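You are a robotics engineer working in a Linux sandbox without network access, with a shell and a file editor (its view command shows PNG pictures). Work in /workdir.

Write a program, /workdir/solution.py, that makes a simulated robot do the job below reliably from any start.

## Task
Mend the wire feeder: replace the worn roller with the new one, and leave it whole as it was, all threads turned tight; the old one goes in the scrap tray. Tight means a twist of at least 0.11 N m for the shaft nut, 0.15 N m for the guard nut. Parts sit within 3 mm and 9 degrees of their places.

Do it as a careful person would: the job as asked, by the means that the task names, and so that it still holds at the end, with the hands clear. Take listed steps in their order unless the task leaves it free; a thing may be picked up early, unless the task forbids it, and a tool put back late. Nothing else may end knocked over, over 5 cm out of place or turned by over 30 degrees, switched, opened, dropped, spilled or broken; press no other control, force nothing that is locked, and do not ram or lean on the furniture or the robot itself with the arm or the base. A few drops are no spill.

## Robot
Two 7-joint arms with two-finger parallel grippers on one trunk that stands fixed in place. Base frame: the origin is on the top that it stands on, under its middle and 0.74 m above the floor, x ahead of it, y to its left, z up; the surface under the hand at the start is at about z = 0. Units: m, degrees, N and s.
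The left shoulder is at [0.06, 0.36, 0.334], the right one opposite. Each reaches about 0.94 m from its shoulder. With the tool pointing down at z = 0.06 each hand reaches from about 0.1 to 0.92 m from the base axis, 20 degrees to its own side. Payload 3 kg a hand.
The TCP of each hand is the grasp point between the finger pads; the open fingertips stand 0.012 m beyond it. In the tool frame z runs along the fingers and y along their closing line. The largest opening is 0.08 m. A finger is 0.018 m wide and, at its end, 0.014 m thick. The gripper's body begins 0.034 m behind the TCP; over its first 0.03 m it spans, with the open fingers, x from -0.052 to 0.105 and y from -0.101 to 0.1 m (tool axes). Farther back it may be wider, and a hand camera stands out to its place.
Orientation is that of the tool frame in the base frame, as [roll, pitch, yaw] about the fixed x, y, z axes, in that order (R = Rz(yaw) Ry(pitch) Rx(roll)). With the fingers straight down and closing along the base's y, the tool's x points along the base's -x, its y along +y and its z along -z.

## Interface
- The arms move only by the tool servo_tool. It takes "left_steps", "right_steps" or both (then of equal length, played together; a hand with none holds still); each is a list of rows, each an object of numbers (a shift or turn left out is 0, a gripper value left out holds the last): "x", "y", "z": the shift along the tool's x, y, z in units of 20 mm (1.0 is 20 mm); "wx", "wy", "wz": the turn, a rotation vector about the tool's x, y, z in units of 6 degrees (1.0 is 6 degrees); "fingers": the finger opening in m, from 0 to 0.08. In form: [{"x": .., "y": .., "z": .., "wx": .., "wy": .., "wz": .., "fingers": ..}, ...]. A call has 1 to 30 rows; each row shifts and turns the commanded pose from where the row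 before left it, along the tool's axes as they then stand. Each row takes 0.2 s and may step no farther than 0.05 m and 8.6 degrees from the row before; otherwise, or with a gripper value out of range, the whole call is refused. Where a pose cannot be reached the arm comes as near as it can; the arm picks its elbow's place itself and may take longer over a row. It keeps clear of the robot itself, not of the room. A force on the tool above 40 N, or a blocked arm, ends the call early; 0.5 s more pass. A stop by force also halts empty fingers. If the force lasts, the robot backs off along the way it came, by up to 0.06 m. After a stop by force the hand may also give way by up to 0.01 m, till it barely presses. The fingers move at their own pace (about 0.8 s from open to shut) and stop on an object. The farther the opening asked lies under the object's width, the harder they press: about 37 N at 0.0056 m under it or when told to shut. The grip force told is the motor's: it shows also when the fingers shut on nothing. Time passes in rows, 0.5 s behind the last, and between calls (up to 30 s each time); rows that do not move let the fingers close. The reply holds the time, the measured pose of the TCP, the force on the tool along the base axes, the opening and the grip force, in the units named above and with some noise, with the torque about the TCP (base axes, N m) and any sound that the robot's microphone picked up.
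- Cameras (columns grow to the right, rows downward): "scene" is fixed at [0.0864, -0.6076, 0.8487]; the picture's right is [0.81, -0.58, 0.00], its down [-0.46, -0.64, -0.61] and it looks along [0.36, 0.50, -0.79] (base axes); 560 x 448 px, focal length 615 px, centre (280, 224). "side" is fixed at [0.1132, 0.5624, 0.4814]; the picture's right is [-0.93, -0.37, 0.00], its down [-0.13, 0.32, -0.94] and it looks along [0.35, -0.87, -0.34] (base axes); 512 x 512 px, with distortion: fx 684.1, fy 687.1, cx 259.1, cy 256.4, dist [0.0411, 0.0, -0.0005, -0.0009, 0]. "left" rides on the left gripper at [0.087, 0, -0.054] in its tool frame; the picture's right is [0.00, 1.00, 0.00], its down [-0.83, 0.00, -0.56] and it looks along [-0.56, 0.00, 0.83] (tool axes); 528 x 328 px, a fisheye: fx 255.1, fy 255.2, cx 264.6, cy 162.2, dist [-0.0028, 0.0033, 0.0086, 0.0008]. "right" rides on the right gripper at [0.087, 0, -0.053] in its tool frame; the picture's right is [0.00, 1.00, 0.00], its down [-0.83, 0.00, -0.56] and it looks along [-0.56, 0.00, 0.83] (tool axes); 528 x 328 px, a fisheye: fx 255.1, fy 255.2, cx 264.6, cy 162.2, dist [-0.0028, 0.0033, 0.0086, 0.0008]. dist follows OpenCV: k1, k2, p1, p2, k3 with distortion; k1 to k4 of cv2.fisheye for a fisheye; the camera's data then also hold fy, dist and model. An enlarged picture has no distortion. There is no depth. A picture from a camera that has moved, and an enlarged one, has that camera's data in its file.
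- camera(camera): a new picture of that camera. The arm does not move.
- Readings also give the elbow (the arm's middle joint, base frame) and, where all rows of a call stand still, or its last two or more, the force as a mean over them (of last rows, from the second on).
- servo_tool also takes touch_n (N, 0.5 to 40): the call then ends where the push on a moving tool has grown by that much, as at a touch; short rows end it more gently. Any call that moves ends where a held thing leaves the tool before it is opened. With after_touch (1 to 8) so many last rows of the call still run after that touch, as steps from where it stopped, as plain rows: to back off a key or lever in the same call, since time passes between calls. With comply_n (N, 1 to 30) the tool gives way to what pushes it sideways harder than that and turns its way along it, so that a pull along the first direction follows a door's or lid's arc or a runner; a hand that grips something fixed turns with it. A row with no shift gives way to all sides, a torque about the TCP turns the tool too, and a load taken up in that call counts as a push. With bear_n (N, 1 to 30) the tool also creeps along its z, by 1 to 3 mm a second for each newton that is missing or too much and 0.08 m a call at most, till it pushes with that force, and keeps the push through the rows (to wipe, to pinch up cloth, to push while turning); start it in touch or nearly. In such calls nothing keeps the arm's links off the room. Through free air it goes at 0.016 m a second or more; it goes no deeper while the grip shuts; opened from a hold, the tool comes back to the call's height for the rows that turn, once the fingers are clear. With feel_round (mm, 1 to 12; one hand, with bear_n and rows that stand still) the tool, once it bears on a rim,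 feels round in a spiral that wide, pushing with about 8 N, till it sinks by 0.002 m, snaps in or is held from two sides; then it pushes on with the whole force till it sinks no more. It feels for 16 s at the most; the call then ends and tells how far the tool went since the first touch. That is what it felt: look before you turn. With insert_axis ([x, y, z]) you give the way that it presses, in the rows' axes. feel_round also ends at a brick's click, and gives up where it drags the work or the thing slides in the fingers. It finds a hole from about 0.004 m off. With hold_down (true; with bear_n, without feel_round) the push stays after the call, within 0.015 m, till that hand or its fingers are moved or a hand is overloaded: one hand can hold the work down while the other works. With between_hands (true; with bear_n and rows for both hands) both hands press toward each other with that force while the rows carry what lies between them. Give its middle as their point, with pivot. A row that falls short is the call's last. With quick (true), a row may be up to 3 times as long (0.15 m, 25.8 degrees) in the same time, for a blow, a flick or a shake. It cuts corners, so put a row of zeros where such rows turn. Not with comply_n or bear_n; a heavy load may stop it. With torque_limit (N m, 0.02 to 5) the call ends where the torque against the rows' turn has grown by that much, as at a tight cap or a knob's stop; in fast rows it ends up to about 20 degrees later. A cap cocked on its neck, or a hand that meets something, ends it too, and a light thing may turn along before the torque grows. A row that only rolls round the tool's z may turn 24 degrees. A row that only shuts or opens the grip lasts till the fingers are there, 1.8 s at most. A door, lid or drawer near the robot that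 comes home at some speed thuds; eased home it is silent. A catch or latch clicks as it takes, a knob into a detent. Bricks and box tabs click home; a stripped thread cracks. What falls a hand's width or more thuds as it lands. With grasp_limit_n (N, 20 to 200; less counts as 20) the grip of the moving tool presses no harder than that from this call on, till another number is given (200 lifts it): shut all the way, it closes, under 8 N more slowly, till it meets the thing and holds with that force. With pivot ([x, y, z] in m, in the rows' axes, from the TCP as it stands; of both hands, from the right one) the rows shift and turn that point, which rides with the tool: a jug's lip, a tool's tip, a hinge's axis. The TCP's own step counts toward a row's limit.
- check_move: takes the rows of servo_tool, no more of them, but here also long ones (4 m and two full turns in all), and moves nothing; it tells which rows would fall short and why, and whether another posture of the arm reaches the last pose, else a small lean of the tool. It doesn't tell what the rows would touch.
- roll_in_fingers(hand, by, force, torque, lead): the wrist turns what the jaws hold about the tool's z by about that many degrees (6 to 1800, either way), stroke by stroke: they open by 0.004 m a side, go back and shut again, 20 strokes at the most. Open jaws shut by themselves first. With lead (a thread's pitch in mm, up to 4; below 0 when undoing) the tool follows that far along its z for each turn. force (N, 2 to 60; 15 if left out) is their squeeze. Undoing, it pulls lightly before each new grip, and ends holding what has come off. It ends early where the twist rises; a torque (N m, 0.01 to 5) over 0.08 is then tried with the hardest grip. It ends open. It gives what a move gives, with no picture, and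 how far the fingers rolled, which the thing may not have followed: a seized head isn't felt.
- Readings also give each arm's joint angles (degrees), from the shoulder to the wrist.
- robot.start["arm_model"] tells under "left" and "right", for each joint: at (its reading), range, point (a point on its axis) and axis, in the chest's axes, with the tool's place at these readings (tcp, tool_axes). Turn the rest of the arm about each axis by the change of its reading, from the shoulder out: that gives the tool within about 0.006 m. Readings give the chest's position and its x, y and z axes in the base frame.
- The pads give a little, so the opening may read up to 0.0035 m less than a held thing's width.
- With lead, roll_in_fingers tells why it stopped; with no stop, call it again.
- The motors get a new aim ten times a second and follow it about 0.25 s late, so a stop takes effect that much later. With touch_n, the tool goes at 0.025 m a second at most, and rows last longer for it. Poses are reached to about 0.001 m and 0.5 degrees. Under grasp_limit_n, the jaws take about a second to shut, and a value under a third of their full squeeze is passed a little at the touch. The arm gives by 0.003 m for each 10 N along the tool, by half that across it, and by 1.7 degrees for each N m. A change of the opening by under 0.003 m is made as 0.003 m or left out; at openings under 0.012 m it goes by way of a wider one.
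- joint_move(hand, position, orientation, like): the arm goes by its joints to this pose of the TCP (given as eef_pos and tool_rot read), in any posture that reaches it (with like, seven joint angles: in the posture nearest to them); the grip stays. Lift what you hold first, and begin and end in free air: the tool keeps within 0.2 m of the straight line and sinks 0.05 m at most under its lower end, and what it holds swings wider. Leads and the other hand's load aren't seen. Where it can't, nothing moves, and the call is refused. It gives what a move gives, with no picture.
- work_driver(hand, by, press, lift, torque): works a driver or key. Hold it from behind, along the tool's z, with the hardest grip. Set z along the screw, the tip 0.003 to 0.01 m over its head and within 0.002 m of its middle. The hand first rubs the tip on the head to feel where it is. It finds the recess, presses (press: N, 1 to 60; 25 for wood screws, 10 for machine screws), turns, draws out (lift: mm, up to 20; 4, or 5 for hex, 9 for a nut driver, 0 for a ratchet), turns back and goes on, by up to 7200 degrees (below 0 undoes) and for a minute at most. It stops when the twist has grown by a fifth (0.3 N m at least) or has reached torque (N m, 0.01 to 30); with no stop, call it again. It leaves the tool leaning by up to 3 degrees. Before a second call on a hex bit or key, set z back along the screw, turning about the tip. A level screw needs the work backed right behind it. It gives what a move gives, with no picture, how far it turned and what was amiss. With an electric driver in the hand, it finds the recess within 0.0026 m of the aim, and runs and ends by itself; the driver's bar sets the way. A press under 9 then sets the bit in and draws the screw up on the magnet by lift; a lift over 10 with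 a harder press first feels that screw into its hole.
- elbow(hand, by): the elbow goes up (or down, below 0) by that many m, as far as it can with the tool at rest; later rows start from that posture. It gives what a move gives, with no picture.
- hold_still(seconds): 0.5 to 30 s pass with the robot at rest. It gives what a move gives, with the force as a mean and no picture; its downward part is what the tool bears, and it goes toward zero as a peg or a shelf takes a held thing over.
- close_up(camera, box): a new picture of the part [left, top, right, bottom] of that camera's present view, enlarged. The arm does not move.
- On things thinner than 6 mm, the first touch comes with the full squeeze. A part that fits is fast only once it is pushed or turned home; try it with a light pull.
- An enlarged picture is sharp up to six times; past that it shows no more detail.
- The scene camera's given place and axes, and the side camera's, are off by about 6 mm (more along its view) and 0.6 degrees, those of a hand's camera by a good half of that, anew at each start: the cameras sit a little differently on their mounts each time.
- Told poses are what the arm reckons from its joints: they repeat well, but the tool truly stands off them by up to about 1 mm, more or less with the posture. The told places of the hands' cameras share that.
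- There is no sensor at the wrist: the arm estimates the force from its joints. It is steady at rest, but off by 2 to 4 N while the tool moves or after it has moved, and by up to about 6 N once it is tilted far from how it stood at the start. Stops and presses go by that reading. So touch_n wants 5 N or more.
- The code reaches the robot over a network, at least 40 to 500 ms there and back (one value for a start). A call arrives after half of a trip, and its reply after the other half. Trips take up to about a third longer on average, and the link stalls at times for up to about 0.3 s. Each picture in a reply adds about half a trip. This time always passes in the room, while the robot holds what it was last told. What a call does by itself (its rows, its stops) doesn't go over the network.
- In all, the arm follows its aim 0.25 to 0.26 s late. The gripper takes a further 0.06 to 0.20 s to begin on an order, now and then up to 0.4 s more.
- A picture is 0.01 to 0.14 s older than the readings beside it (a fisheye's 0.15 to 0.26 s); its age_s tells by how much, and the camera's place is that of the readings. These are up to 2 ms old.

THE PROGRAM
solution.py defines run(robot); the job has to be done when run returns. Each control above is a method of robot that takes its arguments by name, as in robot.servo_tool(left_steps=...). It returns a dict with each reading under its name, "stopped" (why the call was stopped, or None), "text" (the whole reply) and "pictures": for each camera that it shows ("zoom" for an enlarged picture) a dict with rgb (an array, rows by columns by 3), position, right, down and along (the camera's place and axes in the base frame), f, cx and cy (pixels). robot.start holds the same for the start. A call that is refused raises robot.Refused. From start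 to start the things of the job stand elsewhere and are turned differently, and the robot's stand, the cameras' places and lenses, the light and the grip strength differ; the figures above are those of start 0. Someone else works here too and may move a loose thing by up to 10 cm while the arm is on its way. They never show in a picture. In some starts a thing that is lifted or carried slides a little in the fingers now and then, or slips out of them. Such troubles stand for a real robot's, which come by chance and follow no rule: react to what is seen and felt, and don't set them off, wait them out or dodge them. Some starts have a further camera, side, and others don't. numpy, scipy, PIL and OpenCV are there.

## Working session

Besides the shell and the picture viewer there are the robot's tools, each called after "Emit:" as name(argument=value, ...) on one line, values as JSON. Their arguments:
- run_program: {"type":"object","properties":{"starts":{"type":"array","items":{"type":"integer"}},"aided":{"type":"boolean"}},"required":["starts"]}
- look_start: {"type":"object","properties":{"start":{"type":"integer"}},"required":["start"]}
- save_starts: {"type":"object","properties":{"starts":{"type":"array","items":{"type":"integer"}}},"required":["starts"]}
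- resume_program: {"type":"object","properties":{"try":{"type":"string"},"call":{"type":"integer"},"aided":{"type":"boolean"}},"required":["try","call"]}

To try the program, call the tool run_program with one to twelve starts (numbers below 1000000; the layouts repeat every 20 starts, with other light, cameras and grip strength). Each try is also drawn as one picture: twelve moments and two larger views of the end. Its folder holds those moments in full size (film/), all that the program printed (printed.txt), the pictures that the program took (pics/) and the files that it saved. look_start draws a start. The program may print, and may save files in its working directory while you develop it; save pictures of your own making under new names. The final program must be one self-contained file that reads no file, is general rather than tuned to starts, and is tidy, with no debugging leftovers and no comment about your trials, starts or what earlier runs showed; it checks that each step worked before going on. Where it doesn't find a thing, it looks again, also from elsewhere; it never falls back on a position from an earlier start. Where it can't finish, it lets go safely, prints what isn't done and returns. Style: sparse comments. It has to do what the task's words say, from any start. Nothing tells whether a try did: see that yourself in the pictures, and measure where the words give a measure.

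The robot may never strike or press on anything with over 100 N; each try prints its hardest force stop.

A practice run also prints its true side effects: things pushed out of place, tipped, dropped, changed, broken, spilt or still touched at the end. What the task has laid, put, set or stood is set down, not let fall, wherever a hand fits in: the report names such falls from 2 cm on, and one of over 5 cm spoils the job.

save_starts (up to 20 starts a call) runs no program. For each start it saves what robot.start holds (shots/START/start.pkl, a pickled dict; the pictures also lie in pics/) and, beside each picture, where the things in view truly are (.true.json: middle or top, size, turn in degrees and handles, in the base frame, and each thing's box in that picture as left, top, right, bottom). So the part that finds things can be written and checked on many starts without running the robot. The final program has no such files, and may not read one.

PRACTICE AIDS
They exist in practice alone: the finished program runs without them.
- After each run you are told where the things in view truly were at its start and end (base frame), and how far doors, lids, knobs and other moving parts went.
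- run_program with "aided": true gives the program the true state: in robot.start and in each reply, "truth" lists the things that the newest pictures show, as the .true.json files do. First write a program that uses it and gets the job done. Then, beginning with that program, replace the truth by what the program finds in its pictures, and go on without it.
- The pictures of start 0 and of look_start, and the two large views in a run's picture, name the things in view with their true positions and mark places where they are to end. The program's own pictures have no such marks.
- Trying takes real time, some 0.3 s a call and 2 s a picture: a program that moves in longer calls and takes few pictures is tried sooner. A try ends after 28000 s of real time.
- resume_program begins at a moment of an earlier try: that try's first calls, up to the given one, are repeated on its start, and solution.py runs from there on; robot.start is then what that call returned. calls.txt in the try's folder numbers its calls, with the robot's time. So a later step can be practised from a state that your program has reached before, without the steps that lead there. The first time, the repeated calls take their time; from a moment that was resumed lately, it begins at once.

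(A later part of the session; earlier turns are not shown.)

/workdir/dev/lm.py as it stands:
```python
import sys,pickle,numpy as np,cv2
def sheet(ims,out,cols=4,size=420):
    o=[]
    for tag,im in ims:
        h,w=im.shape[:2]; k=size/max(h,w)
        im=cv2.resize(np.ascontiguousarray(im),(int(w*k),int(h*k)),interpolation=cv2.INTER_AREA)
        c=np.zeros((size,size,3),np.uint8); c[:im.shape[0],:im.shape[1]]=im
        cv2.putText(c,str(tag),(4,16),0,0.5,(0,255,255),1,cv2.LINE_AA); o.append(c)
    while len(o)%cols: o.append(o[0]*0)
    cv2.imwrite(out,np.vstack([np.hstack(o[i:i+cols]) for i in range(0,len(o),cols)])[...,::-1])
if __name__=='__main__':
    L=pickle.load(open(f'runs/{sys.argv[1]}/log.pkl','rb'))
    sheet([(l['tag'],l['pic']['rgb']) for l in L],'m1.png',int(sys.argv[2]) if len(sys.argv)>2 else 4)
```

Emit:
run_program(starts=[1,2,3,4,9,11,12,13,15,16,18,19], aided=true)

```text
start 1: the program ran to its end; ended at 37 s after 29 calls; force stops 0; side effects: none; picture: runs/023_start1/film.png
truly, at the start (base frame, m): new roller middle [0.208, -0.195, 0.008], turned -112.0 degrees; shaft collar middle [0.318, -0.23, 0.069], turned -90.0 degrees; pressure yoke middle [0.345, -0.23, 0.06], turned -90.0 degrees; roller guard middle [0.318, -0.23, 0.106], turned -90.0 degrees; shaft nut middle [0.318, -0.23, 0.082], turned -90.0 degrees; guard nut middle [0.318, -0.278, 0.109], turned -90.0 degrees; worn roller middle [0.318, -0.23, 0.057], turned -90.0 degrees; scrap top [0.273, -0.419, 0.004], turned -93.0 degrees; feeder leaflet middle [0.58, -0.18, 0.133], turned -94.0 degrees; spool nut middle [0.33, -0.1, 0.098], turned -90.0 degrees; wire spool middle [0.33, -0.1, 0.068], turned -90.0 degrees; scrap tray middle [0.273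, -0.419, 0.015], turned -93.0 degrees; centre disc middle [0.425, 0.17, 0.014], turned 90.0 degrees; petal holder middle [0.425, 0.255, 0.019], turned -90.0 degrees
truly, at the end (base frame, m): new roller middle [0.208, -0.195, 0.008], turned -112.0 degrees; shaft collar middle [0.318, -0.23, 0.069], turned -90.0 degrees; pressure yoke middle [0.345, -0.23, 0.06], turned -90.0 degrees; roller guard middle [0.318, -0.23, 0.106], turned -90.0 degrees; shaft nut middle [0.318, -0.23, 0.082], turned -90.0 degrees; guard nut middle [0.318, -0.278, 0.109], turned -90.0 degrees; worn roller middle [0.318, -0.23, 0.057], turned -90.0 degrees; scrap top [0.273, -0.419, 0.004], turned -93.0 degrees; spool nut middle [0.33, -0.1, 0.098], turned -90.0 degrees; wire spool middle [0.33, -0.1, 0.068], turned -90.0 degrees; scrap tray middle [0.273, -0.419, 0.015], turned -93.0 degrees; feeder leaflet middle [0.58, -0.18, 0.133], turned -94.0 degrees; stem sleeve middle [0.215, 0.16, 0.028], turned 90.0 degrees; stem sleeve middle [0.215, 0.215, 0.028], turned 90.0 degrees

start 2: the program ran to its end; ended at 49 s after 29 calls; force stops 0; side effects: none; picture: runs/023_start2/film.png
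truly, at the start (base frame, m): new roller middle [0.257, -0.205, 0.008], turned -129.0 degrees; shaft collar middle [0.368, -0.23, 0.069], turned -90.0 degrees; pressure yoke middle [0.395, -0.23, 0.06], turned -90.0 degrees; roller guard middle [0.368, -0.23, 0.106], turned -90.0 degrees; shaft nut middle [0.368, -0.23, 0.082], turned -90.0 degrees; guard nut middle [0.368, -0.278, 0.109], turned -90.0 degrees; worn roller middle [0.368, -0.23, 0.057], turned -90.0 degrees; scrap top [0.247, -0.44, 0.004], turned 167.0 degrees; spool nut middle [0.38, -0.1, 0.098], turned -90.0 degrees; wire spool middle [0.38, -0.1, 0.068], turned -90.0 degrees; feeder leaflet middle [0.603, -0.194, 0.133], turned -91.0 degrees; scrap tray middle [0.247, -0.44, 0.015], turned 167.0 degrees; centre disc middle [0.475, 0.17, 0.014], turned 90.0 degrees
truly, at the end (base frame, m): new roller middle [0.257, -0.205, 0.008], turned -129.0 degrees; shaft collar middle [0.368, -0.23, 0.069], turned -90.0 degrees; pressure yoke middle [0.395, -0.23, 0.06], turned -90.0 degrees; roller guard middle [0.368, -0.23, 0.106], turned -90.0 degrees; shaft nut middle [0.368, -0.23, 0.082], turned -90.0 degrees; guard nut middle [0.368, -0.278, 0.109], turned -90.0 degrees; worn roller middle [0.368, -0.23, 0.057], turned -90.0 degrees; scrap top [0.247, -0.44, 0.004], turned 167.0 degrees; spool nut middle [0.38, -0.1, 0.098], turned -90.0 degrees; wire spool middle [0.38, -0.1, 0.068], turned -90.0 degrees; scrap tray middle [0.247, -0.44, 0.015], turned 167.0 degrees; feeder leaflet middle [0.603, -0.194, 0.133], turned -91.0 degrees; stem sleeve middle [0.265, 0.16, 0.028], turned 90.0 degrees

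start 3: the program ran to its end; ended at 43 s after 29 calls; force stops 0; side effects: none; picture: runs/023_start3/film.png
truly, at the start (base frame, m): new roller middle [0.383, -0.279, 0.008], turned -130.0 degrees; shaft collar middle [0.368, -0.13, 0.069], turned -90.0 degrees; pressure yoke middle [0.395, -0.13, 0.06], turned -90.0 degrees; roller guard middle [0.368, -0.13, 0.106], turned -90.0 degrees; shaft nut middle [0.368, -0.13, 0.082], turned -90.0 degrees; guard nut middle [0.368, -0.178, 0.109], turned -90.0 degrees; worn roller middle [0.368, -0.13, 0.057], turned -90.0 degrees; scrap top [0.235, -0.213, 0.004], turned 22.0 degrees; feeder leaflet middle [0.628, -0.114, 0.133], turned -91.0 degrees; spool nut middle [0.38, 0.0, 0.098], turned -90.0 degrees; wire spool middle [0.38, 0.0, 0.068], turned -90.0 degrees
truly, at the end (base frame, m): new roller middle [0.383, -0.279, 0.008], turned -130.0 degrees; shaft collar middle [0.368, -0.13, 0.069], turned -90.0 degrees; pressure yoke middle [0.395, -0.13, 0.06], turned -90.0 degrees; roller guard middle [0.368, -0.13, 0.106], turned -90.0 degrees; shaft nut middle [0.368, -0.13, 0.082], turned -90.0 degrees; guard nut middle [0.368, -0.178, 0.109], turned -90.0 degrees; worn roller middle [0.368, -0.13, 0.057], turned -90.0 degrees; scrap top [0.235, -0.213, 0.004], turned 22.0 degrees; scrap tray middle [0.235, -0.213, 0.015], turned 22.0 degrees; spool nut middle [0.38, 0.0, 0.098], turned -90.0 degrees; feeder leaflet middle [0.628, -0.114, 0.133], turned -91.0 degrees; wire spool middle [0.38, 0.0, 0.068], turned -90.0 degrees

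start 4: the program ran to its end; ended at 39 s after 29 calls; force stops 0; side effects: none; picture: runs/023_start4/film.png
truly, at the start (base frame, m): new roller middle [0.468, -0.202, 0.008], turned -10.0 degrees; shaft collar middle [0.368, -0.13, 0.069], turned -90.0 degrees; pressure yoke middle [0.395, -0.13, 0.06], turned -90.0 degrees; roller guard middle [0.368, -0.13, 0.106], turned -90.0 degrees; shaft nut middle [0.368, -0.13, 0.082], turned -90.0 degrees; guard nut middle [0.368, -0.178, 0.109], turned -90.0 degrees; worn roller middle [0.368, -0.13, 0.057], turned -90.0 degrees; scrap top [0.43, -0.354, 0.004], turned -73.0 degrees; feeder leaflet middle [0.639, -0.111, 0.133], turned -91.0 degrees; spool nut middle [0.38, 0.0, 0.098], turned -90.0 degrees; wire spool middle [0.38, 0.0, 0.068], turned -90.0 degrees; scrap tray middle [0.43, -0.354, 0.015], turned -73.0 degrees
truly, at the end (base frame, m): new roller middle [0.468, -0.202, 0.008], turned -10.0 degrees; shaft collar middle [0.368, -0.13, 0.069], turned -90.0 degrees; pressure yoke middle [0.395, -0.13, 0.06], turned -90.0 degrees; roller guard middle [0.368, -0.13, 0.106], turned -90.0 degrees; shaft nut middle [0.368, -0.13, 0.082], turned -90.0 degrees; guard nut middle [0.368, -0.178, 0.109], turned -90.0 degrees; worn roller middle [0.368, -0.13, 0.057], turned -90.0 degrees; scrap top [0.43, -0.354, 0.004], turned -73.0 degrees; feeder leaflet middle [0.639, -0.111, 0.133], turned -91.0 degrees; scrap tray middle [0.43, -0.354, 0.015], turned -73.0 degrees; spool nut middle [0.38, 0.0, 0.098], turned -90.0 degrees; wire spool middle [0.38, 0.0, 0.068], turned -90.0 degrees

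start 9: the program ran to its end; ended at 39 s after 29 calls; force stops 0; side effects: none; picture: runs/023_start9/film.png
truly, at the start (base frame, m): new roller middle [0.299, -0.373, 0.008], turned -8.0 degrees; shaft collar middle [0.368, -0.18, 0.069], turned -90.0 degrees; pressure yoke middle [0.395, -0.18, 0.06], turned -90.0 degrees; roller guard middle [0.368, -0.18, 0.106], turned -90.0 degrees; shaft nut middle [0.368, -0.18, 0.082], turned -90.0 degrees; guard nut middle [0.368, -0.228, 0.109], turned -90.0 degrees; worn roller middle [0.368, -0.18, 0.057], turned -90.0 degrees; scrap top [0.482, -0.386, 0.004], turned -58.0 degrees; spool nut middle [0.38, -0.05, 0.098], turned -90.0 degrees; feeder leaflet middle [0.611, -0.084, 0.133], turned -88.0 degrees; wire spool middle [0.38, -0.05, 0.068], turned -90.0 degrees; scrap tray middle [0.482, -0.386, 0.015], turned -58.0 degrees
truly, at the end (base frame, m): new roller middle [0.299, -0.373, 0.008], turned -8.0 degrees; shaft collar middle [0.368, -0.18, 0.069], turned -90.0 degrees; pressure yoke middle [0.395, -0.18, 0.06], turned -90.0 degrees; roller guard middle [0.368, -0.18, 0.106], turned -90.0 degrees; shaft nut middle [0.368, -0.18, 0.082], turned -90.0 degrees; guard nut middle [0.368, -0.228, 0.109], turned -90.0 degrees; worn roller middle [0.368, -0.18, 0.057], turned -90.0 degrees; scrap top [0.482, -0.386, 0.004], turned -58.0 degrees; scrap tray middle [0.482, -0.386, 0.015], turned -58.0 degrees; spool nut middle [0.38, -0.05, 0.098], turned -90.0 degrees; wire spool middle [0.38, -0.05, 0.068], turned -90.0 degrees; feeder leaflet middle [0.611, -0.084, 0.133], turned -88.0 degrees

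start 11: the program ran to its end; ended at 43 s after 29 calls; force stops 0; side effects: none; picture: runs/023_start11/film.png
truly, at the start (base frame, m): new roller middle [0.212, -0.236, 0.008], turned -175.0 degrees; shaft collar middle [0.318, -0.18, 0.069], turned -90.0 degrees; pressure yoke middle [0.345, -0.18, 0.06], turned -90.0 degrees; roller guard middle [0.318, -0.18, 0.106], turned -90.0 degrees; shaft nut middle [0.318, -0.18, 0.082], turned -90.0 degrees; guard nut middle [0.318, -0.228, 0.109], turned -90.0 degrees; worn roller middle [0.318, -0.18, 0.057], turned -90.0 degrees; scrap top [0.278, -0.36, 0.004], turned 91.0 degrees; feeder leaflet middle [0.548, -0.065, 0.133], turned -84.0 degrees; spool nut middle [0.33, -0.05, 0.098], turned -90.0 degrees; scrap tray middle [0.278, -0.36, 0.015], turned 91.0 degrees; wire spool middle [0.33, -0.05, 0.068], turned -90.0 degrees
truly, at the end (base frame, m): new roller middle [0.212, -0.236, 0.008], turned -175.0 degrees; shaft collar middle [0.318, -0.18, 0.069], turned -90.0 degrees; pressure yoke middle [0.345, -0.18, 0.06], turned -90.0 degrees; roller guard middle [0.318, -0.18, 0.106], turned -90.0 degrees; shaft nut middle [0.318, -0.18, 0.082], turned -90.0 degrees; guard nut middle [0.318, -0.228, 0.109], turned -90.0 degrees; worn roller middle [0.318, -0.18, 0.057], turned -90.0 degrees; scrap top [0.278, -0.36, 0.004], turned 91.0 degrees; scrap tray middle [0.278, -0.36, 0.015], turned 91.0 degrees; spool nut middle [0.33, -0.05, 0.098], turned -90.0 degrees; wire spool middle [0.33, -0.05, 0.068], turned -90.0 degrees; feeder leaflet middle [0.548, -0.065, 0.133], turned -84.0 degrees

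start 12: the program ran to its end; ended at 36 s after 29 calls; force stops 0; side effects: none; picture: runs/023_start12/film.png
truly, at the start (base frame, m): new roller middle [0.435, -0.098, 0.008], turned -123.0 degrees; shaft collar middle [0.318, -0.13, 0.069], turned -90.0 degrees; pressure yoke middle [0.345, -0.13, 0.06], turned -90.0 degrees; roller guard middle [0.318, -0.13, 0.106], turned -90.0 degrees; shaft nut middle [0.318, -0.13, 0.082], turned -90.0 degrees; guard nut middle [0.318, -0.178, 0.109], turned -90.0 degrees; worn roller middle [0.318, -0.13, 0.057], turned -90.0 degrees; scrap top [0.35, -0.344, 0.004], turned -93.0 degrees; feeder leaflet middle [0.588, -0.113, 0.133], turned -89.0 degrees; scrap tray middle [0.35, -0.344, 0.015], turned -93.0 degrees; spool nut middle [0.33, 0.0, 0.098], turned -90.0 degrees; wire spool middle [0.33, 0.0, 0.068], turned -90.0 degrees
truly, at the end (base frame, m): new roller middle [0.435, -0.098, 0.008], turned -123.0 degrees; shaft collar middle [0.318, -0.13, 0.069], turned -90.0 degrees; pressure yoke middle [0.345, -0.13, 0.06], turned -90.0 degrees; roller guard middle [0.318, -0.13, 0.106], turned -90.0 degrees; shaft nut middle [0.318, -0.13, 0.082], turned -90.0 degrees; guard nut middle [0.318, -0.178, 0.109], turned -90.0 degrees; worn roller middle [0.318, -0.13, 0.057], turned -90.0 degrees; scrap top [0.35, -0.344, 0.004], turned -93.0 degrees; spool nut middle [0.33, 0.0, 0.098], turned -90.0 degrees; feeder leaflet middle [0.588, -0.113, 0.133], turned -89.0 degrees; wire spool middle [0.33, 0.0, 0.068], turned -90.0 degrees; scrap tray middle [0.35, -0.344, 0.015], turned -93.0 degrees; centre disc middle [0.425, 0.27, 0.014], turned 90.0 degrees

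start 13: the program ran to its end; ended at 42 s after 29 calls; force stops 0; side effects: none; picture: runs/023_start13/film.png
truly, at the start (base frame, m): new roller middle [0.305, -0.339, 0.008], turned -82.0 degrees; shaft collar middle [0.368, -0.13, 0.069], turned -90.0 degrees; pressure yoke middle [0.395, -0.13, 0.06], turned -90.0 degrees; roller guard middle [0.368, -0.13, 0.106], turned -90.0 degrees; shaft nut middle [0.368, -0.13, 0.082], turned -90.0 degrees; guard nut middle [0.368, -0.178, 0.109], turned -90.0 degrees; worn roller middle [0.368, -0.13, 0.057], turned -90.0 degrees; scrap top [0.414, -0.301, 0.004], turned -79.0 degrees; feeder leaflet middle [0.641, -0.115, 0.133], turned -88.0 degrees; spool nut middle [0.38, 0.0, 0.098], turned -90.0 degrees; wire spool middle [0.38, 0.0, 0.068], turned -90.0 degrees; scrap tray middle [0.414, -0.301, 0.015], turned -79.0 degrees; centre disc middle [0.475, 0.27, 0.014], turned 90.0 degrees
truly, at the end (base frame, m): new roller middle [0.305, -0.339, 0.008], turned -82.0 degrees; shaft collar middle [0.368, -0.13, 0.069], turned -90.0 degrees; pressure yoke middle [0.395, -0.13, 0.06], turned -90.0 degrees; roller guard middle [0.368, -0.13, 0.106], turned -90.0 degrees; shaft nut middle [0.368, -0.13, 0.082], turned -90.0 degrees; guard nut middle [0.368, -0.178, 0.109], turned -90.0 degrees; worn roller middle [0.368, -0.13, 0.057], turned -90.0 degrees; scrap top [0.414, -0.301, 0.004], turned -79.0 degrees; scrap tray middle [0.414, -0.301, 0.015], turned -79.0 degrees; spool nut middle [0.38, 0.0, 0.098], turned -90.0 degrees; wire spool middle [0.38, 0.0, 0.068], turned -90.0 degrees; feeder leaflet middle [0.641, -0.115, 0.133], turned -88.0 degrees

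start 15: the program ran to its end; ended at 39 s after 29 calls; force stops 0; side effects: none; picture: runs/023_start15/film.png
truly, at the start (base frame, m): new roller middle [0.202, -0.248, 0.008], turned 86.0 degrees; shaft collar middle [0.368, -0.13, 0.069], turned -90.0 degrees; pressure yoke middle [0.395, -0.13, 0.06], turned -90.0 degrees; roller guard middle [0.368, -0.13, 0.106], turned -90.0 degrees; shaft nut middle [0.368, -0.13, 0.082], turned -90.0 degrees; guard nut middle [0.368, -0.178, 0.109], turned -90.0 degrees; worn roller middle [0.368, -0.13, 0.057], turned -90.0 degrees; scrap top [0.317, -0.278, 0.004], turned -123.0 degrees; feeder leaflet middle [0.605, -0.031, 0.133], turned -87.0 degrees; spool nut middle [0.38, 0.0, 0.098], turned -90.0 degrees; wire spool middle [0.38, 0.0, 0.068], turned -90.0 degrees; scrap tray middle [0.317, -0.278, 0.015], turned -123.0 degrees; centre disc middle [0.475, 0.27, 0.014], turned 90.0 degrees
truly, at the end (base frame, m): new roller middle [0.202, -0.248, 0.008], turned 86.0 degrees; shaft collar middle [0.368, -0.13, 0.069], turned -90.0 degrees; pressure yoke middle [0.395, -0.13, 0.06], turned -90.0 degrees; roller guard middle [0.368, -0.13, 0.106], turned -90.0 degrees; shaft nut middle [0.368, -0.13, 0.082], turned -90.0 degrees; guard nut middle [0.368, -0.178, 0.109], turned -90.0 degrees; worn roller middle [0.368, -0.13, 0.057], turned -90.0 degrees; scrap top [0.317, -0.278, 0.004], turned -123.0 degrees; scrap tray middle [0.317, -0.278, 0.015], turned -123.0 degrees; spool nut middle [0.38, 0.0, 0.098], turned -90.0 degrees; wire spool middle [0.38, 0.0, 0.068], turned -90.0 degrees

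start 16: the program ran to its end; ended at 40 s after 29 calls; force stops 0; side effects: none; picture: runs/023_start16/film.png
truly, at the start (base frame, m): new roller middle [0.464, -0.16, 0.008], turned -20.0 degrees; shaft collar middle [0.368, -0.13, 0.069], turned -90.0 degrees; pressure yoke middle [0.395, -0.13, 0.06], turned -90.0 degrees; roller guard middle [0.368, -0.13, 0.106], turned -90.0 degrees; shaft nut middle [0.368, -0.13, 0.082], turned -90.0 degrees; guard nut middle [0.368, -0.178, 0.109], turned -90.0 degrees; worn roller middle [0.368, -0.13, 0.057], turned -90.0 degrees; scrap top [0.42, -0.306, 0.004], turned -92.0 degrees; feeder leaflet middle [0.614, -0.048, 0.133], turned -94.0 degrees; spool nut middle [0.38, 0.0, 0.098], turned -90.0 degrees; wire spool middle [0.38, 0.0, 0.068], turned -90.0 degrees; scrap tray middle [0.42, -0.306, 0.015], turned -92.0 degrees; centre disc middle [0.475, 0.27, 0.014], turned 90.0 degrees
truly, at the end (base frame, m): new roller middle [0.464, -0.16, 0.008], turned -20.0 degrees; shaft collar middle [0.368, -0.13, 0.069], turned -90.0 degrees; pressure yoke middle [0.395, -0.13, 0.06], turned -90.0 degrees; roller guard middle [0.368, -0.13, 0.106], turned -90.0 degrees; shaft nut middle [0.368, -0.13, 0.082], turned -90.0 degrees; guard nut middle [0.368, -0.178, 0.109], turned -90.0 degrees; worn roller middle [0.368, -0.13, 0.057], turned -90.0 degrees; scrap top [0.42, -0.306, 0.004], turned -92.0 degrees; spool nut middle [0.38, 0.0, 0.098], turned -90.0 degrees; feeder leaflet middle [0.614, -0.048, 0.133], turned -94.0 degrees; scrap tray middle [0.42, -0.306, 0.015], turned -92.0 degrees; wire spool middle [0.38, 0.0, 0.068], turned -90.0 degrees

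start 18: the program ran to its end; ended at 37 s after 29 calls; force stops 0; side effects: none; picture: runs/023_start18/film.png
truly, at the start (base frame, m): new roller middle [0.266, -0.383, 0.008], turned -179.0 degrees; shaft collar middle [0.368, -0.13, 0.069], turned -90.0 degrees; pressure yoke middle [0.395, -0.13, 0.06], turned -90.0 degrees; roller guard middle [0.368, -0.13, 0.106], turned -90.0 degrees; shaft nut middle [0.368, -0.13, 0.082], turned -90.0 degrees; guard nut middle [0.368, -0.178, 0.109], turned -90.0 degrees; worn roller middle [0.368, -0.13, 0.057], turned -90.0 degrees; scrap top [0.248, -0.228, 0.004], turned -90.0 degrees; spool nut middle [0.38, 0.0, 0.098], turned -90.0 degrees; wire spool middle [0.38, 0.0, 0.068], turned -90.0 degrees; feeder leaflet middle [0.591, -0.202, 0.133], turned -89.0 degrees
truly, at the end (base frame, m): new roller middle [0.266, -0.383, 0.008], turned -179.0 degrees; shaft collar middle [0.368, -0.13, 0.069], turned -90.0 degrees; pressure yoke middle [0.395, -0.13, 0.06], turned -90.0 degrees; roller guard middle [0.368, -0.13, 0.106], turned -90.0 degrees; shaft nut middle [0.368, -0.13, 0.082], turned -90.0 degrees; guard nut middle [0.368, -0.178, 0.109], turned -90.0 degrees; worn roller middle [0.368, -0.13, 0.057], turned -90.0 degrees; scrap top [0.248, -0.228, 0.004], turned -90.0 degrees; scrap tray middle [0.248, -0.228, 0.015], turned -90.0 degrees; feeder leaflet middle [0.591, -0.202, 0.133], turned -89.0 degrees; spool nut middle [0.38, 0.0, 0.098], turned -90.0 degrees; wire spool middle [0.38, 0.0, 0.068], turned -90.0 degrees

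start 19: the program ran to its end; ended at 36 s after 29 calls; force stops 0; side effects: none; picture: runs/023_start19/film.png
truly, at the start (base frame, m): new roller middle [0.275, -0.358, 0.008], turned 116.0 degrees; shaft collar middle [0.368, -0.13, 0.069], turned -90.0 degrees; pressure yoke middle [0.395, -0.13, 0.06], turned -90.0 degrees; roller guard middle [0.368, -0.13, 0.106], turned -90.0 degrees; shaft nut middle [0.368, -0.13, 0.082], turned -90.0 degrees; guard nut middle [0.368, -0.178, 0.109], turned -90.0 degrees; worn roller middle [0.368, -0.13, 0.057], turned -90.0 degrees; scrap top [0.378, -0.349, 0.004], turned 79.0 degrees; feeder leaflet middle [0.557, -0.098, 0.133], turned -92.0 degrees; spool nut middle [0.38, 0.0, 0.098], turned -90.0 degrees; wire spool middle [0.38, 0.0, 0.068], turned -90.0 degrees; scrap tray middle [0.378, -0.349, 0.015], turned 79.0 degrees
truly, at the end (base frame, m): new roller middle [0.275, -0.358, 0.008], turned 116.0 degrees; shaft collar middle [0.368, -0.13, 0.069], turned -90.0 degrees; pressure yoke middle [0.395, -0.13, 0.06], turned -90.0 degrees; roller guard middle [0.368, -0.13, 0.106], turned -90.0 degrees; shaft nut middle [0.368, -0.13, 0.082], turned -90.0 degrees; guard nut middle [0.368, -0.178, 0.109], turned -90.0 degrees; worn roller middle [0.368, -0.13, 0.057], turned -90.0 degrees; scrap top [0.378, -0.349, 0.004], turned 79.0 degrees; scrap tray middle [0.378, -0.349, 0.015], turned 79.0 degrees; spool nut middle [0.38, 0.0, 0.098], turned -90.0 degrees; feeder leaflet middle [0.557, -0.098, 0.133], turned -92.0 degrees; wire spool middle [0.38, 0.0, 0.068], turned -90.0 degrees
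```

```bash
cd /workdir && for d in runs/023_*; do echo $d $(grep grip $d/log.txt); done; grep -h "\['" runs/023_*/log.txt | cut -c1-250 | head -8; python3 - <<'P'
import pickle,numpy as np,cv2,sys
sys.path.insert(0,'dev')
from lm import sheet
rows=[]
for s in (1,13):
    L=pickle.load(open(f'runs/023_start{s}/log.pkl','rb'))
    rows.append(np.hstack([l['pic']['rgb'] for l in L[:3]]))
    rows.append(np.hstack([cv2.resize(l['pic']['rgb'],(316,316),interpolation=cv2.INTER_AREA) for l in L[3:]]+[np.zeros((316,4,3),np.uint8)]))
cv2.imwrite('m1.png',np.vstack(rows)[...,::-1])
P
```

```text
runs/023_start1 grip 26.0 grip 25.0
runs/023_start11 grip 29.3 grip 27.6
runs/023_start12 grip 24.1 grip 21.8
runs/023_start13 grip 28.4 grip 27.4
runs/023_start15 grip 28.8 grip 27.3
runs/023_start16 grip 32.7 grip 33.1
runs/023_start18 grip 26.1 grip 25.4
runs/023_start19 grip 24.0 grip 24.0
runs/023_start2 grip 20.4 grip 23.0
runs/023_start3 grip 30.6 grip 21.3
runs/023_start4 grip 26.6 grip 27.1
runs/023_start9 grip 27.5 grip 29.2
```

View /workdir/m1.png

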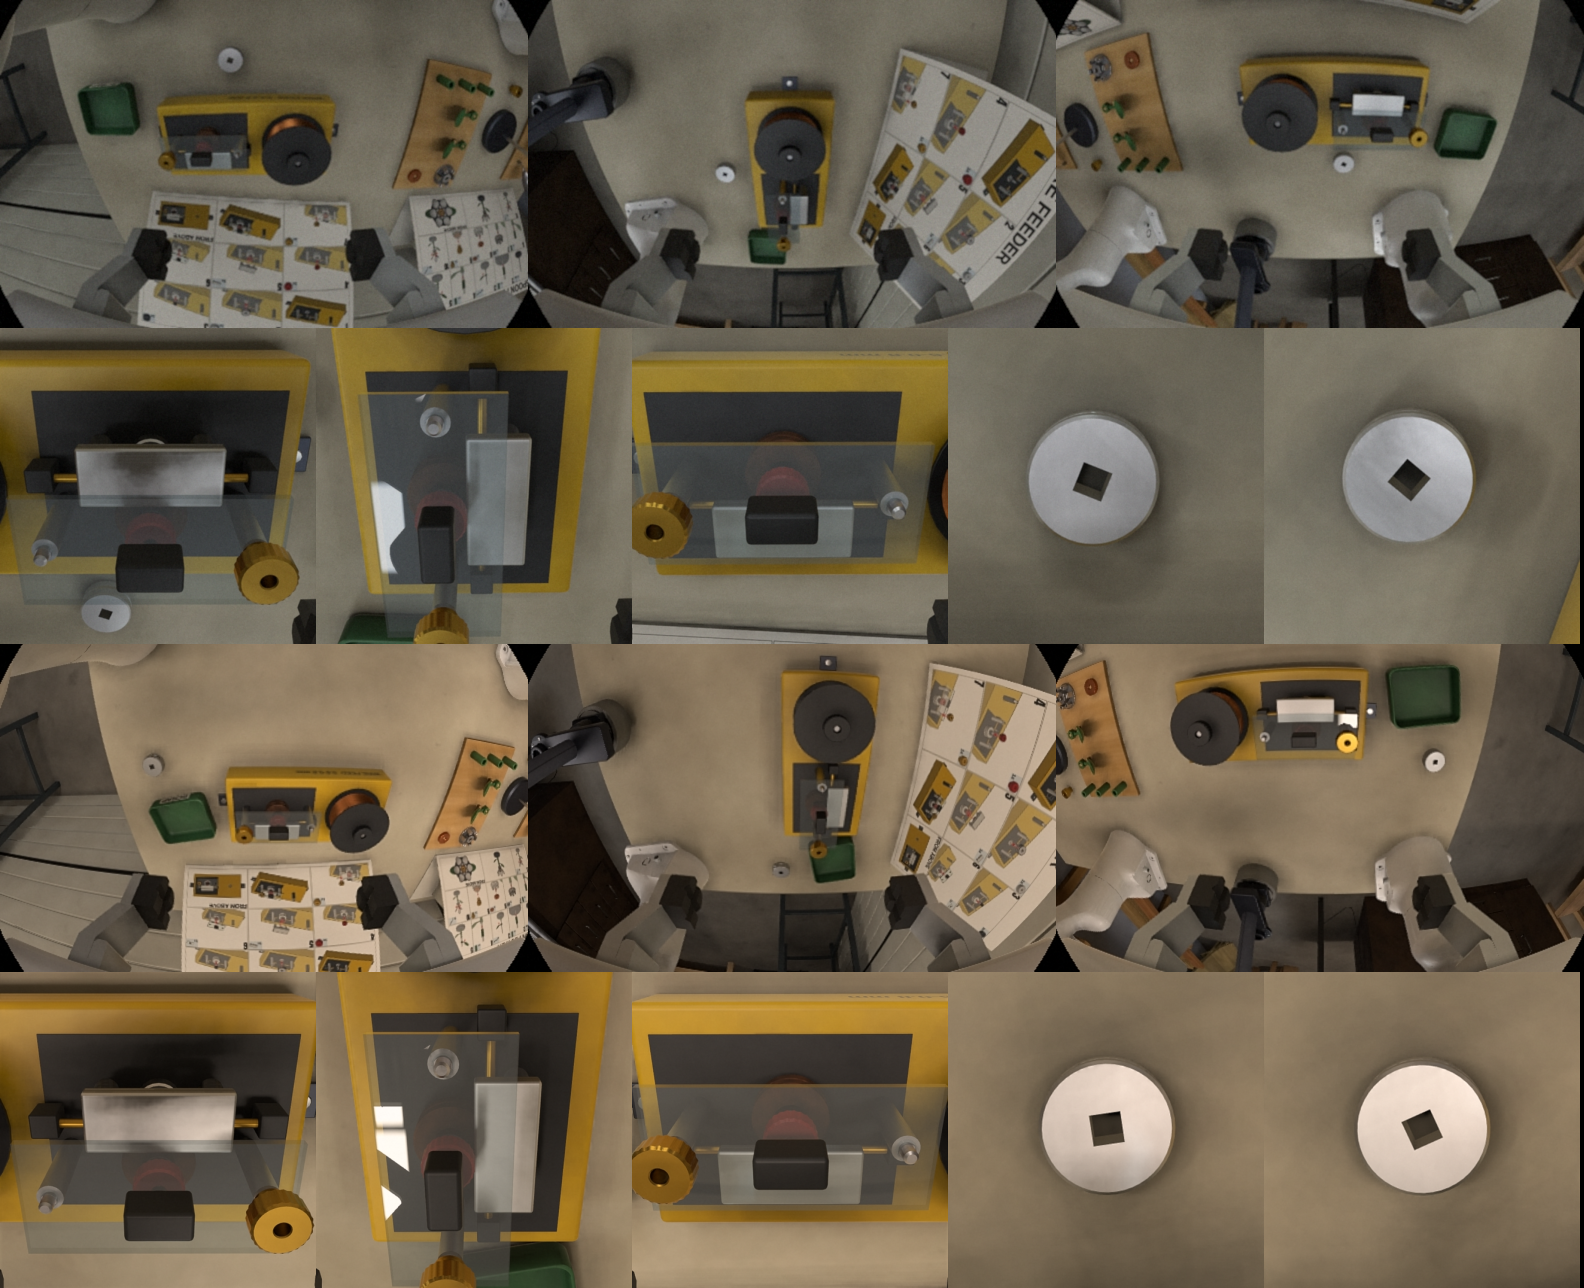

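```bash
cd /workdir && ls && ls dev runs | head -120 && cat dev/a_arm.py && cat dev/dbg.py && cat dev/mk.sh
```

```text
dev
lst.py
m1.png
m2.png
pics
runs
shots
solution.py
start0
dev:
a_arm.py
dbg.py
e1.py
e2.py
e3.py
e4.py
e5.py
e6.py
e7.py
e8.py
kin.py
lib.py
lm.py
mk.sh
mont.py
old

runs:
002_start0
003_start0
004_start0
005_start0
006_start0
007_start0
008_start0
009_start0
010_start1
010_start10
010_start11
010_start13
010_start14
010_start2
010_start3
010_start5
010_start6
010_start7
010_start8
010_start9
011_start1
011_start10
011_start11
011_start13
011_start14
011_start15
011_start17
011_start3
011_start30
011_start5
011_start50
011_start8
012_start0
013_start0
014_start0
015_start0
016_start0
017_start0
018_start0
019_start0
020_start0
021_start0
022_start0
023_start1
023_start11
023_start12
023_start13
023_start15
023_start16
023_start18
023_start19
023_start2
023_start3
023_start4
023_start9
import numpy as np
import cv2
from scipy.optimize import least_squares
from scipy.spatial.transform import Rotation

DOWN = np.diag([-1.0, 1.0, -1.0])
UP = np.array([0.0, 0.0, 1.0])


def turn(axis, deg):
    return Rotation.from_euler(axis, deg, degrees=True).as_matrix()


def facing(yaw, pitch=0.0):
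    """Tool pointing down; a pitch above 0 lifts the camera's side."""
    return turn('z', yaw) @ turn('y', pitch) @ DOWN


def wrap(a, period=360.0):
    return (a + period / 2) % period - period / 2


def heading(R):
    return wrap(np.degrees(np.arctan2(R[1, 1], R[0, 1])) - 90)


def angle(A, B):
    return np.degrees(Rotation.from_matrix(A.T @ B).magnitude())


def at(p, z):
    return np.array([p[0], p[1], z], float)


class Arm:
    def __init__(self, robot, side):
        self.robot, self.side = robot, side
        model = robot.start['arm_model'][side]
        chest = np.array(robot.start['chest axes']).T
        self.base = np.array(robot.start['chest position']) + chest @ model['point'][0]
        self.wrist_range = model['range'][6]
        self.sense = -np.sign((chest @ model['axis'][6])[2])
        self.read(robot.start)
        self.sync()

    def read(self, reply):
        get = lambda name: np.array(reply[self.side + '_' + name], float)
        self.reply = reply
        self.p, self.R = get('eef_pos'), turn('xyz', get('tool_rot'))
        self.force, self.torque = get('ft_force'), get('wrist_torque')
        self.width, self.q = float(get('grip_width')), get('joint angles')
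        return reply

    def sync(self):
        self.aim_p, self.aim_R = self.p.copy(), self.R.copy()

    def bearing(self, p):
        return np.degrees(np.arctan2(p[1] - self.base[1], p[0] - self.base[0]))

    def swing(self, p, R):
        """The turn about the vertical to R that keeps the last joint best, and its margin."""
        d = wrap(heading(R) - heading(self.aim_R))
        q = self.q[6] - self.sense * (d - wrap(self.bearing(p) - self.bearing(self.aim_p)))
        lo, hi = self.wrist_range
        room = lambda k: min(q - self.sense * k - lo, hi - q + self.sense * k)
        k = 0 if room(0) > 8 else max((0, 360, -360), key=room)
        return d + k, room(k)

    def rows(self, p, R, step, rate):
        p0, R0 = self.aim_p, self.aim_R
        d = self.swing(p, R)[0] if angle(R0, R) > 5 else 0.0
        rest = Rotation.from_matrix(R0.T @ turn('z', -d) @ R).as_rotvec()
        whole = abs(d) + np.degrees(np.linalg.norm(rest))
        n = int(max(1, np.ceil(np.linalg.norm(p - p0) / step), np.ceil(whole / rate)))
        Rs = [turn('z', d * i / n) @ R0 @ Rotation.from_rotvec(rest * i / n).as_matrix()
              for i in range(n + 1)]
        out = []
        for A, B in zip(Rs, Rs[1:]):
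            shift = A.T @ (p - p0) / n / 0.02
            spin = Rotation.from_matrix(A.T @ B).as_rotvec(degrees=True) / 6
            out.append(dict(zip(('x', 'y', 'z', 'wx', 'wy', 'wz'), map(float, [*shift, *spin]))))
        return out

    def servo(self, rows, **how):
        return self.read(self.robot.servo_tool(**{self.side + '_steps': rows}, **how))

    def go(self, p, R=None, step=0.04, rate=8.0, fingers=None, **how):
        """Straight to a pose; tells whether the hand got there."""
        p, R = np.array(p, float), self.aim_R if R is None else R
        rows = self.rows(p, R, step, rate)
        if fingers is not None:
            rows[0]['fingers'] = float(fingers)
        for i in range(0, len(rows), 30):
            if self.servo(rows[i:i + 30], **how)['stopped']:
                break
        self.aim_p, self.aim_R = p, R
        if self.reply['stopped'] or np.linalg.norm(self.p - p) > 0.005 or angle(self.R, R) > 3:
            self.sync()
            return False
        return True

    def grip(self, width, limit=40):
        self.servo([{'fingers': float(width)}], grasp_limit_n=limit)
import pickle
LOG = []
_f = open('log.txt', 'w')
def P(*a): print(*a, file=_f, flush=True)
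TRUTH = {}
def upd(r):
    for t in r.get('truth') or []:
        t['c'] = np.array(t.get('centre', t.get('top'))); TRUTH[t['name']] = t
def extra(r): return [l[:130] for l in r['text'].split('\n') if not l.startswith(('left', 'right', 'chest', 'time', 'stops so'))]
def show(s, tag='', *names):
    upd(s.reply)
    e = (s.p - s.aim_p) * 1000
    P(tag, 't', s.reply['time'], 'p', s.p.round(4), 'err', e.round(1), 'yaw %.1f' % heading(s.R), 'F', s.force, 'T', s.torque, 'w', s.width, 'q', s.q.round(0).astype(int), extra(s.reply))
    for n in names:
        t = TRUTH[n]; P('      ', n, t['c'], t['yaw'], t.get('tilt'))
def shot(s, tag, box=None):
    if box is None:
        r = s.robot.camera(camera=s.side); pic = r['pictures'][s.side]
    else:
        r = s.robot.close_up(camera=s.side, box=box); pic = r['pictures']['zoom']
    upd(r)
    LOG.append(dict(tag=tag, pic=pic, p=s.p.copy(), R=s.R.copy(), w=s.width, q=s.q.copy(), truth=r.get('truth'), side=s.side))
    pickle.dump(LOG, open('log.pkl', 'wb'))
    return pic
HAND = [194, 180, 334, 320]
CAM_T = np.array([0.087, 0, -0.0535])
CAM_A = np.array([-0.5613, 0, 0.8276])
CAM_R = np.array([[0,1,0],[-0.8276,0,-0.5613],CAM_A]).T
def view_pose(Pt, R, dist): return np.asarray(Pt) - R @ CAM_A*dist - R @ CAM_T
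def box_at(s, Pt, half):
    x, y, z = (s.R @ CAM_R).T @ (np.asarray(Pt) - s.p - s.R @ CAM_T)
    r = np.hypot(x, y); k = 255.1 * np.arctan2(r, z) / max(r, 1e-9)
    u = np.clip(264.6 + x * k, half, 528 - half); v = np.clip(162.2 + y * k, half, 328 - half)
    return [float(u - half), float(v - half), float(u + half), float(v + half)]
cd /workdir; cat dev/a_arm.py dev/dbg.py dev/$1.py > solution.py
```

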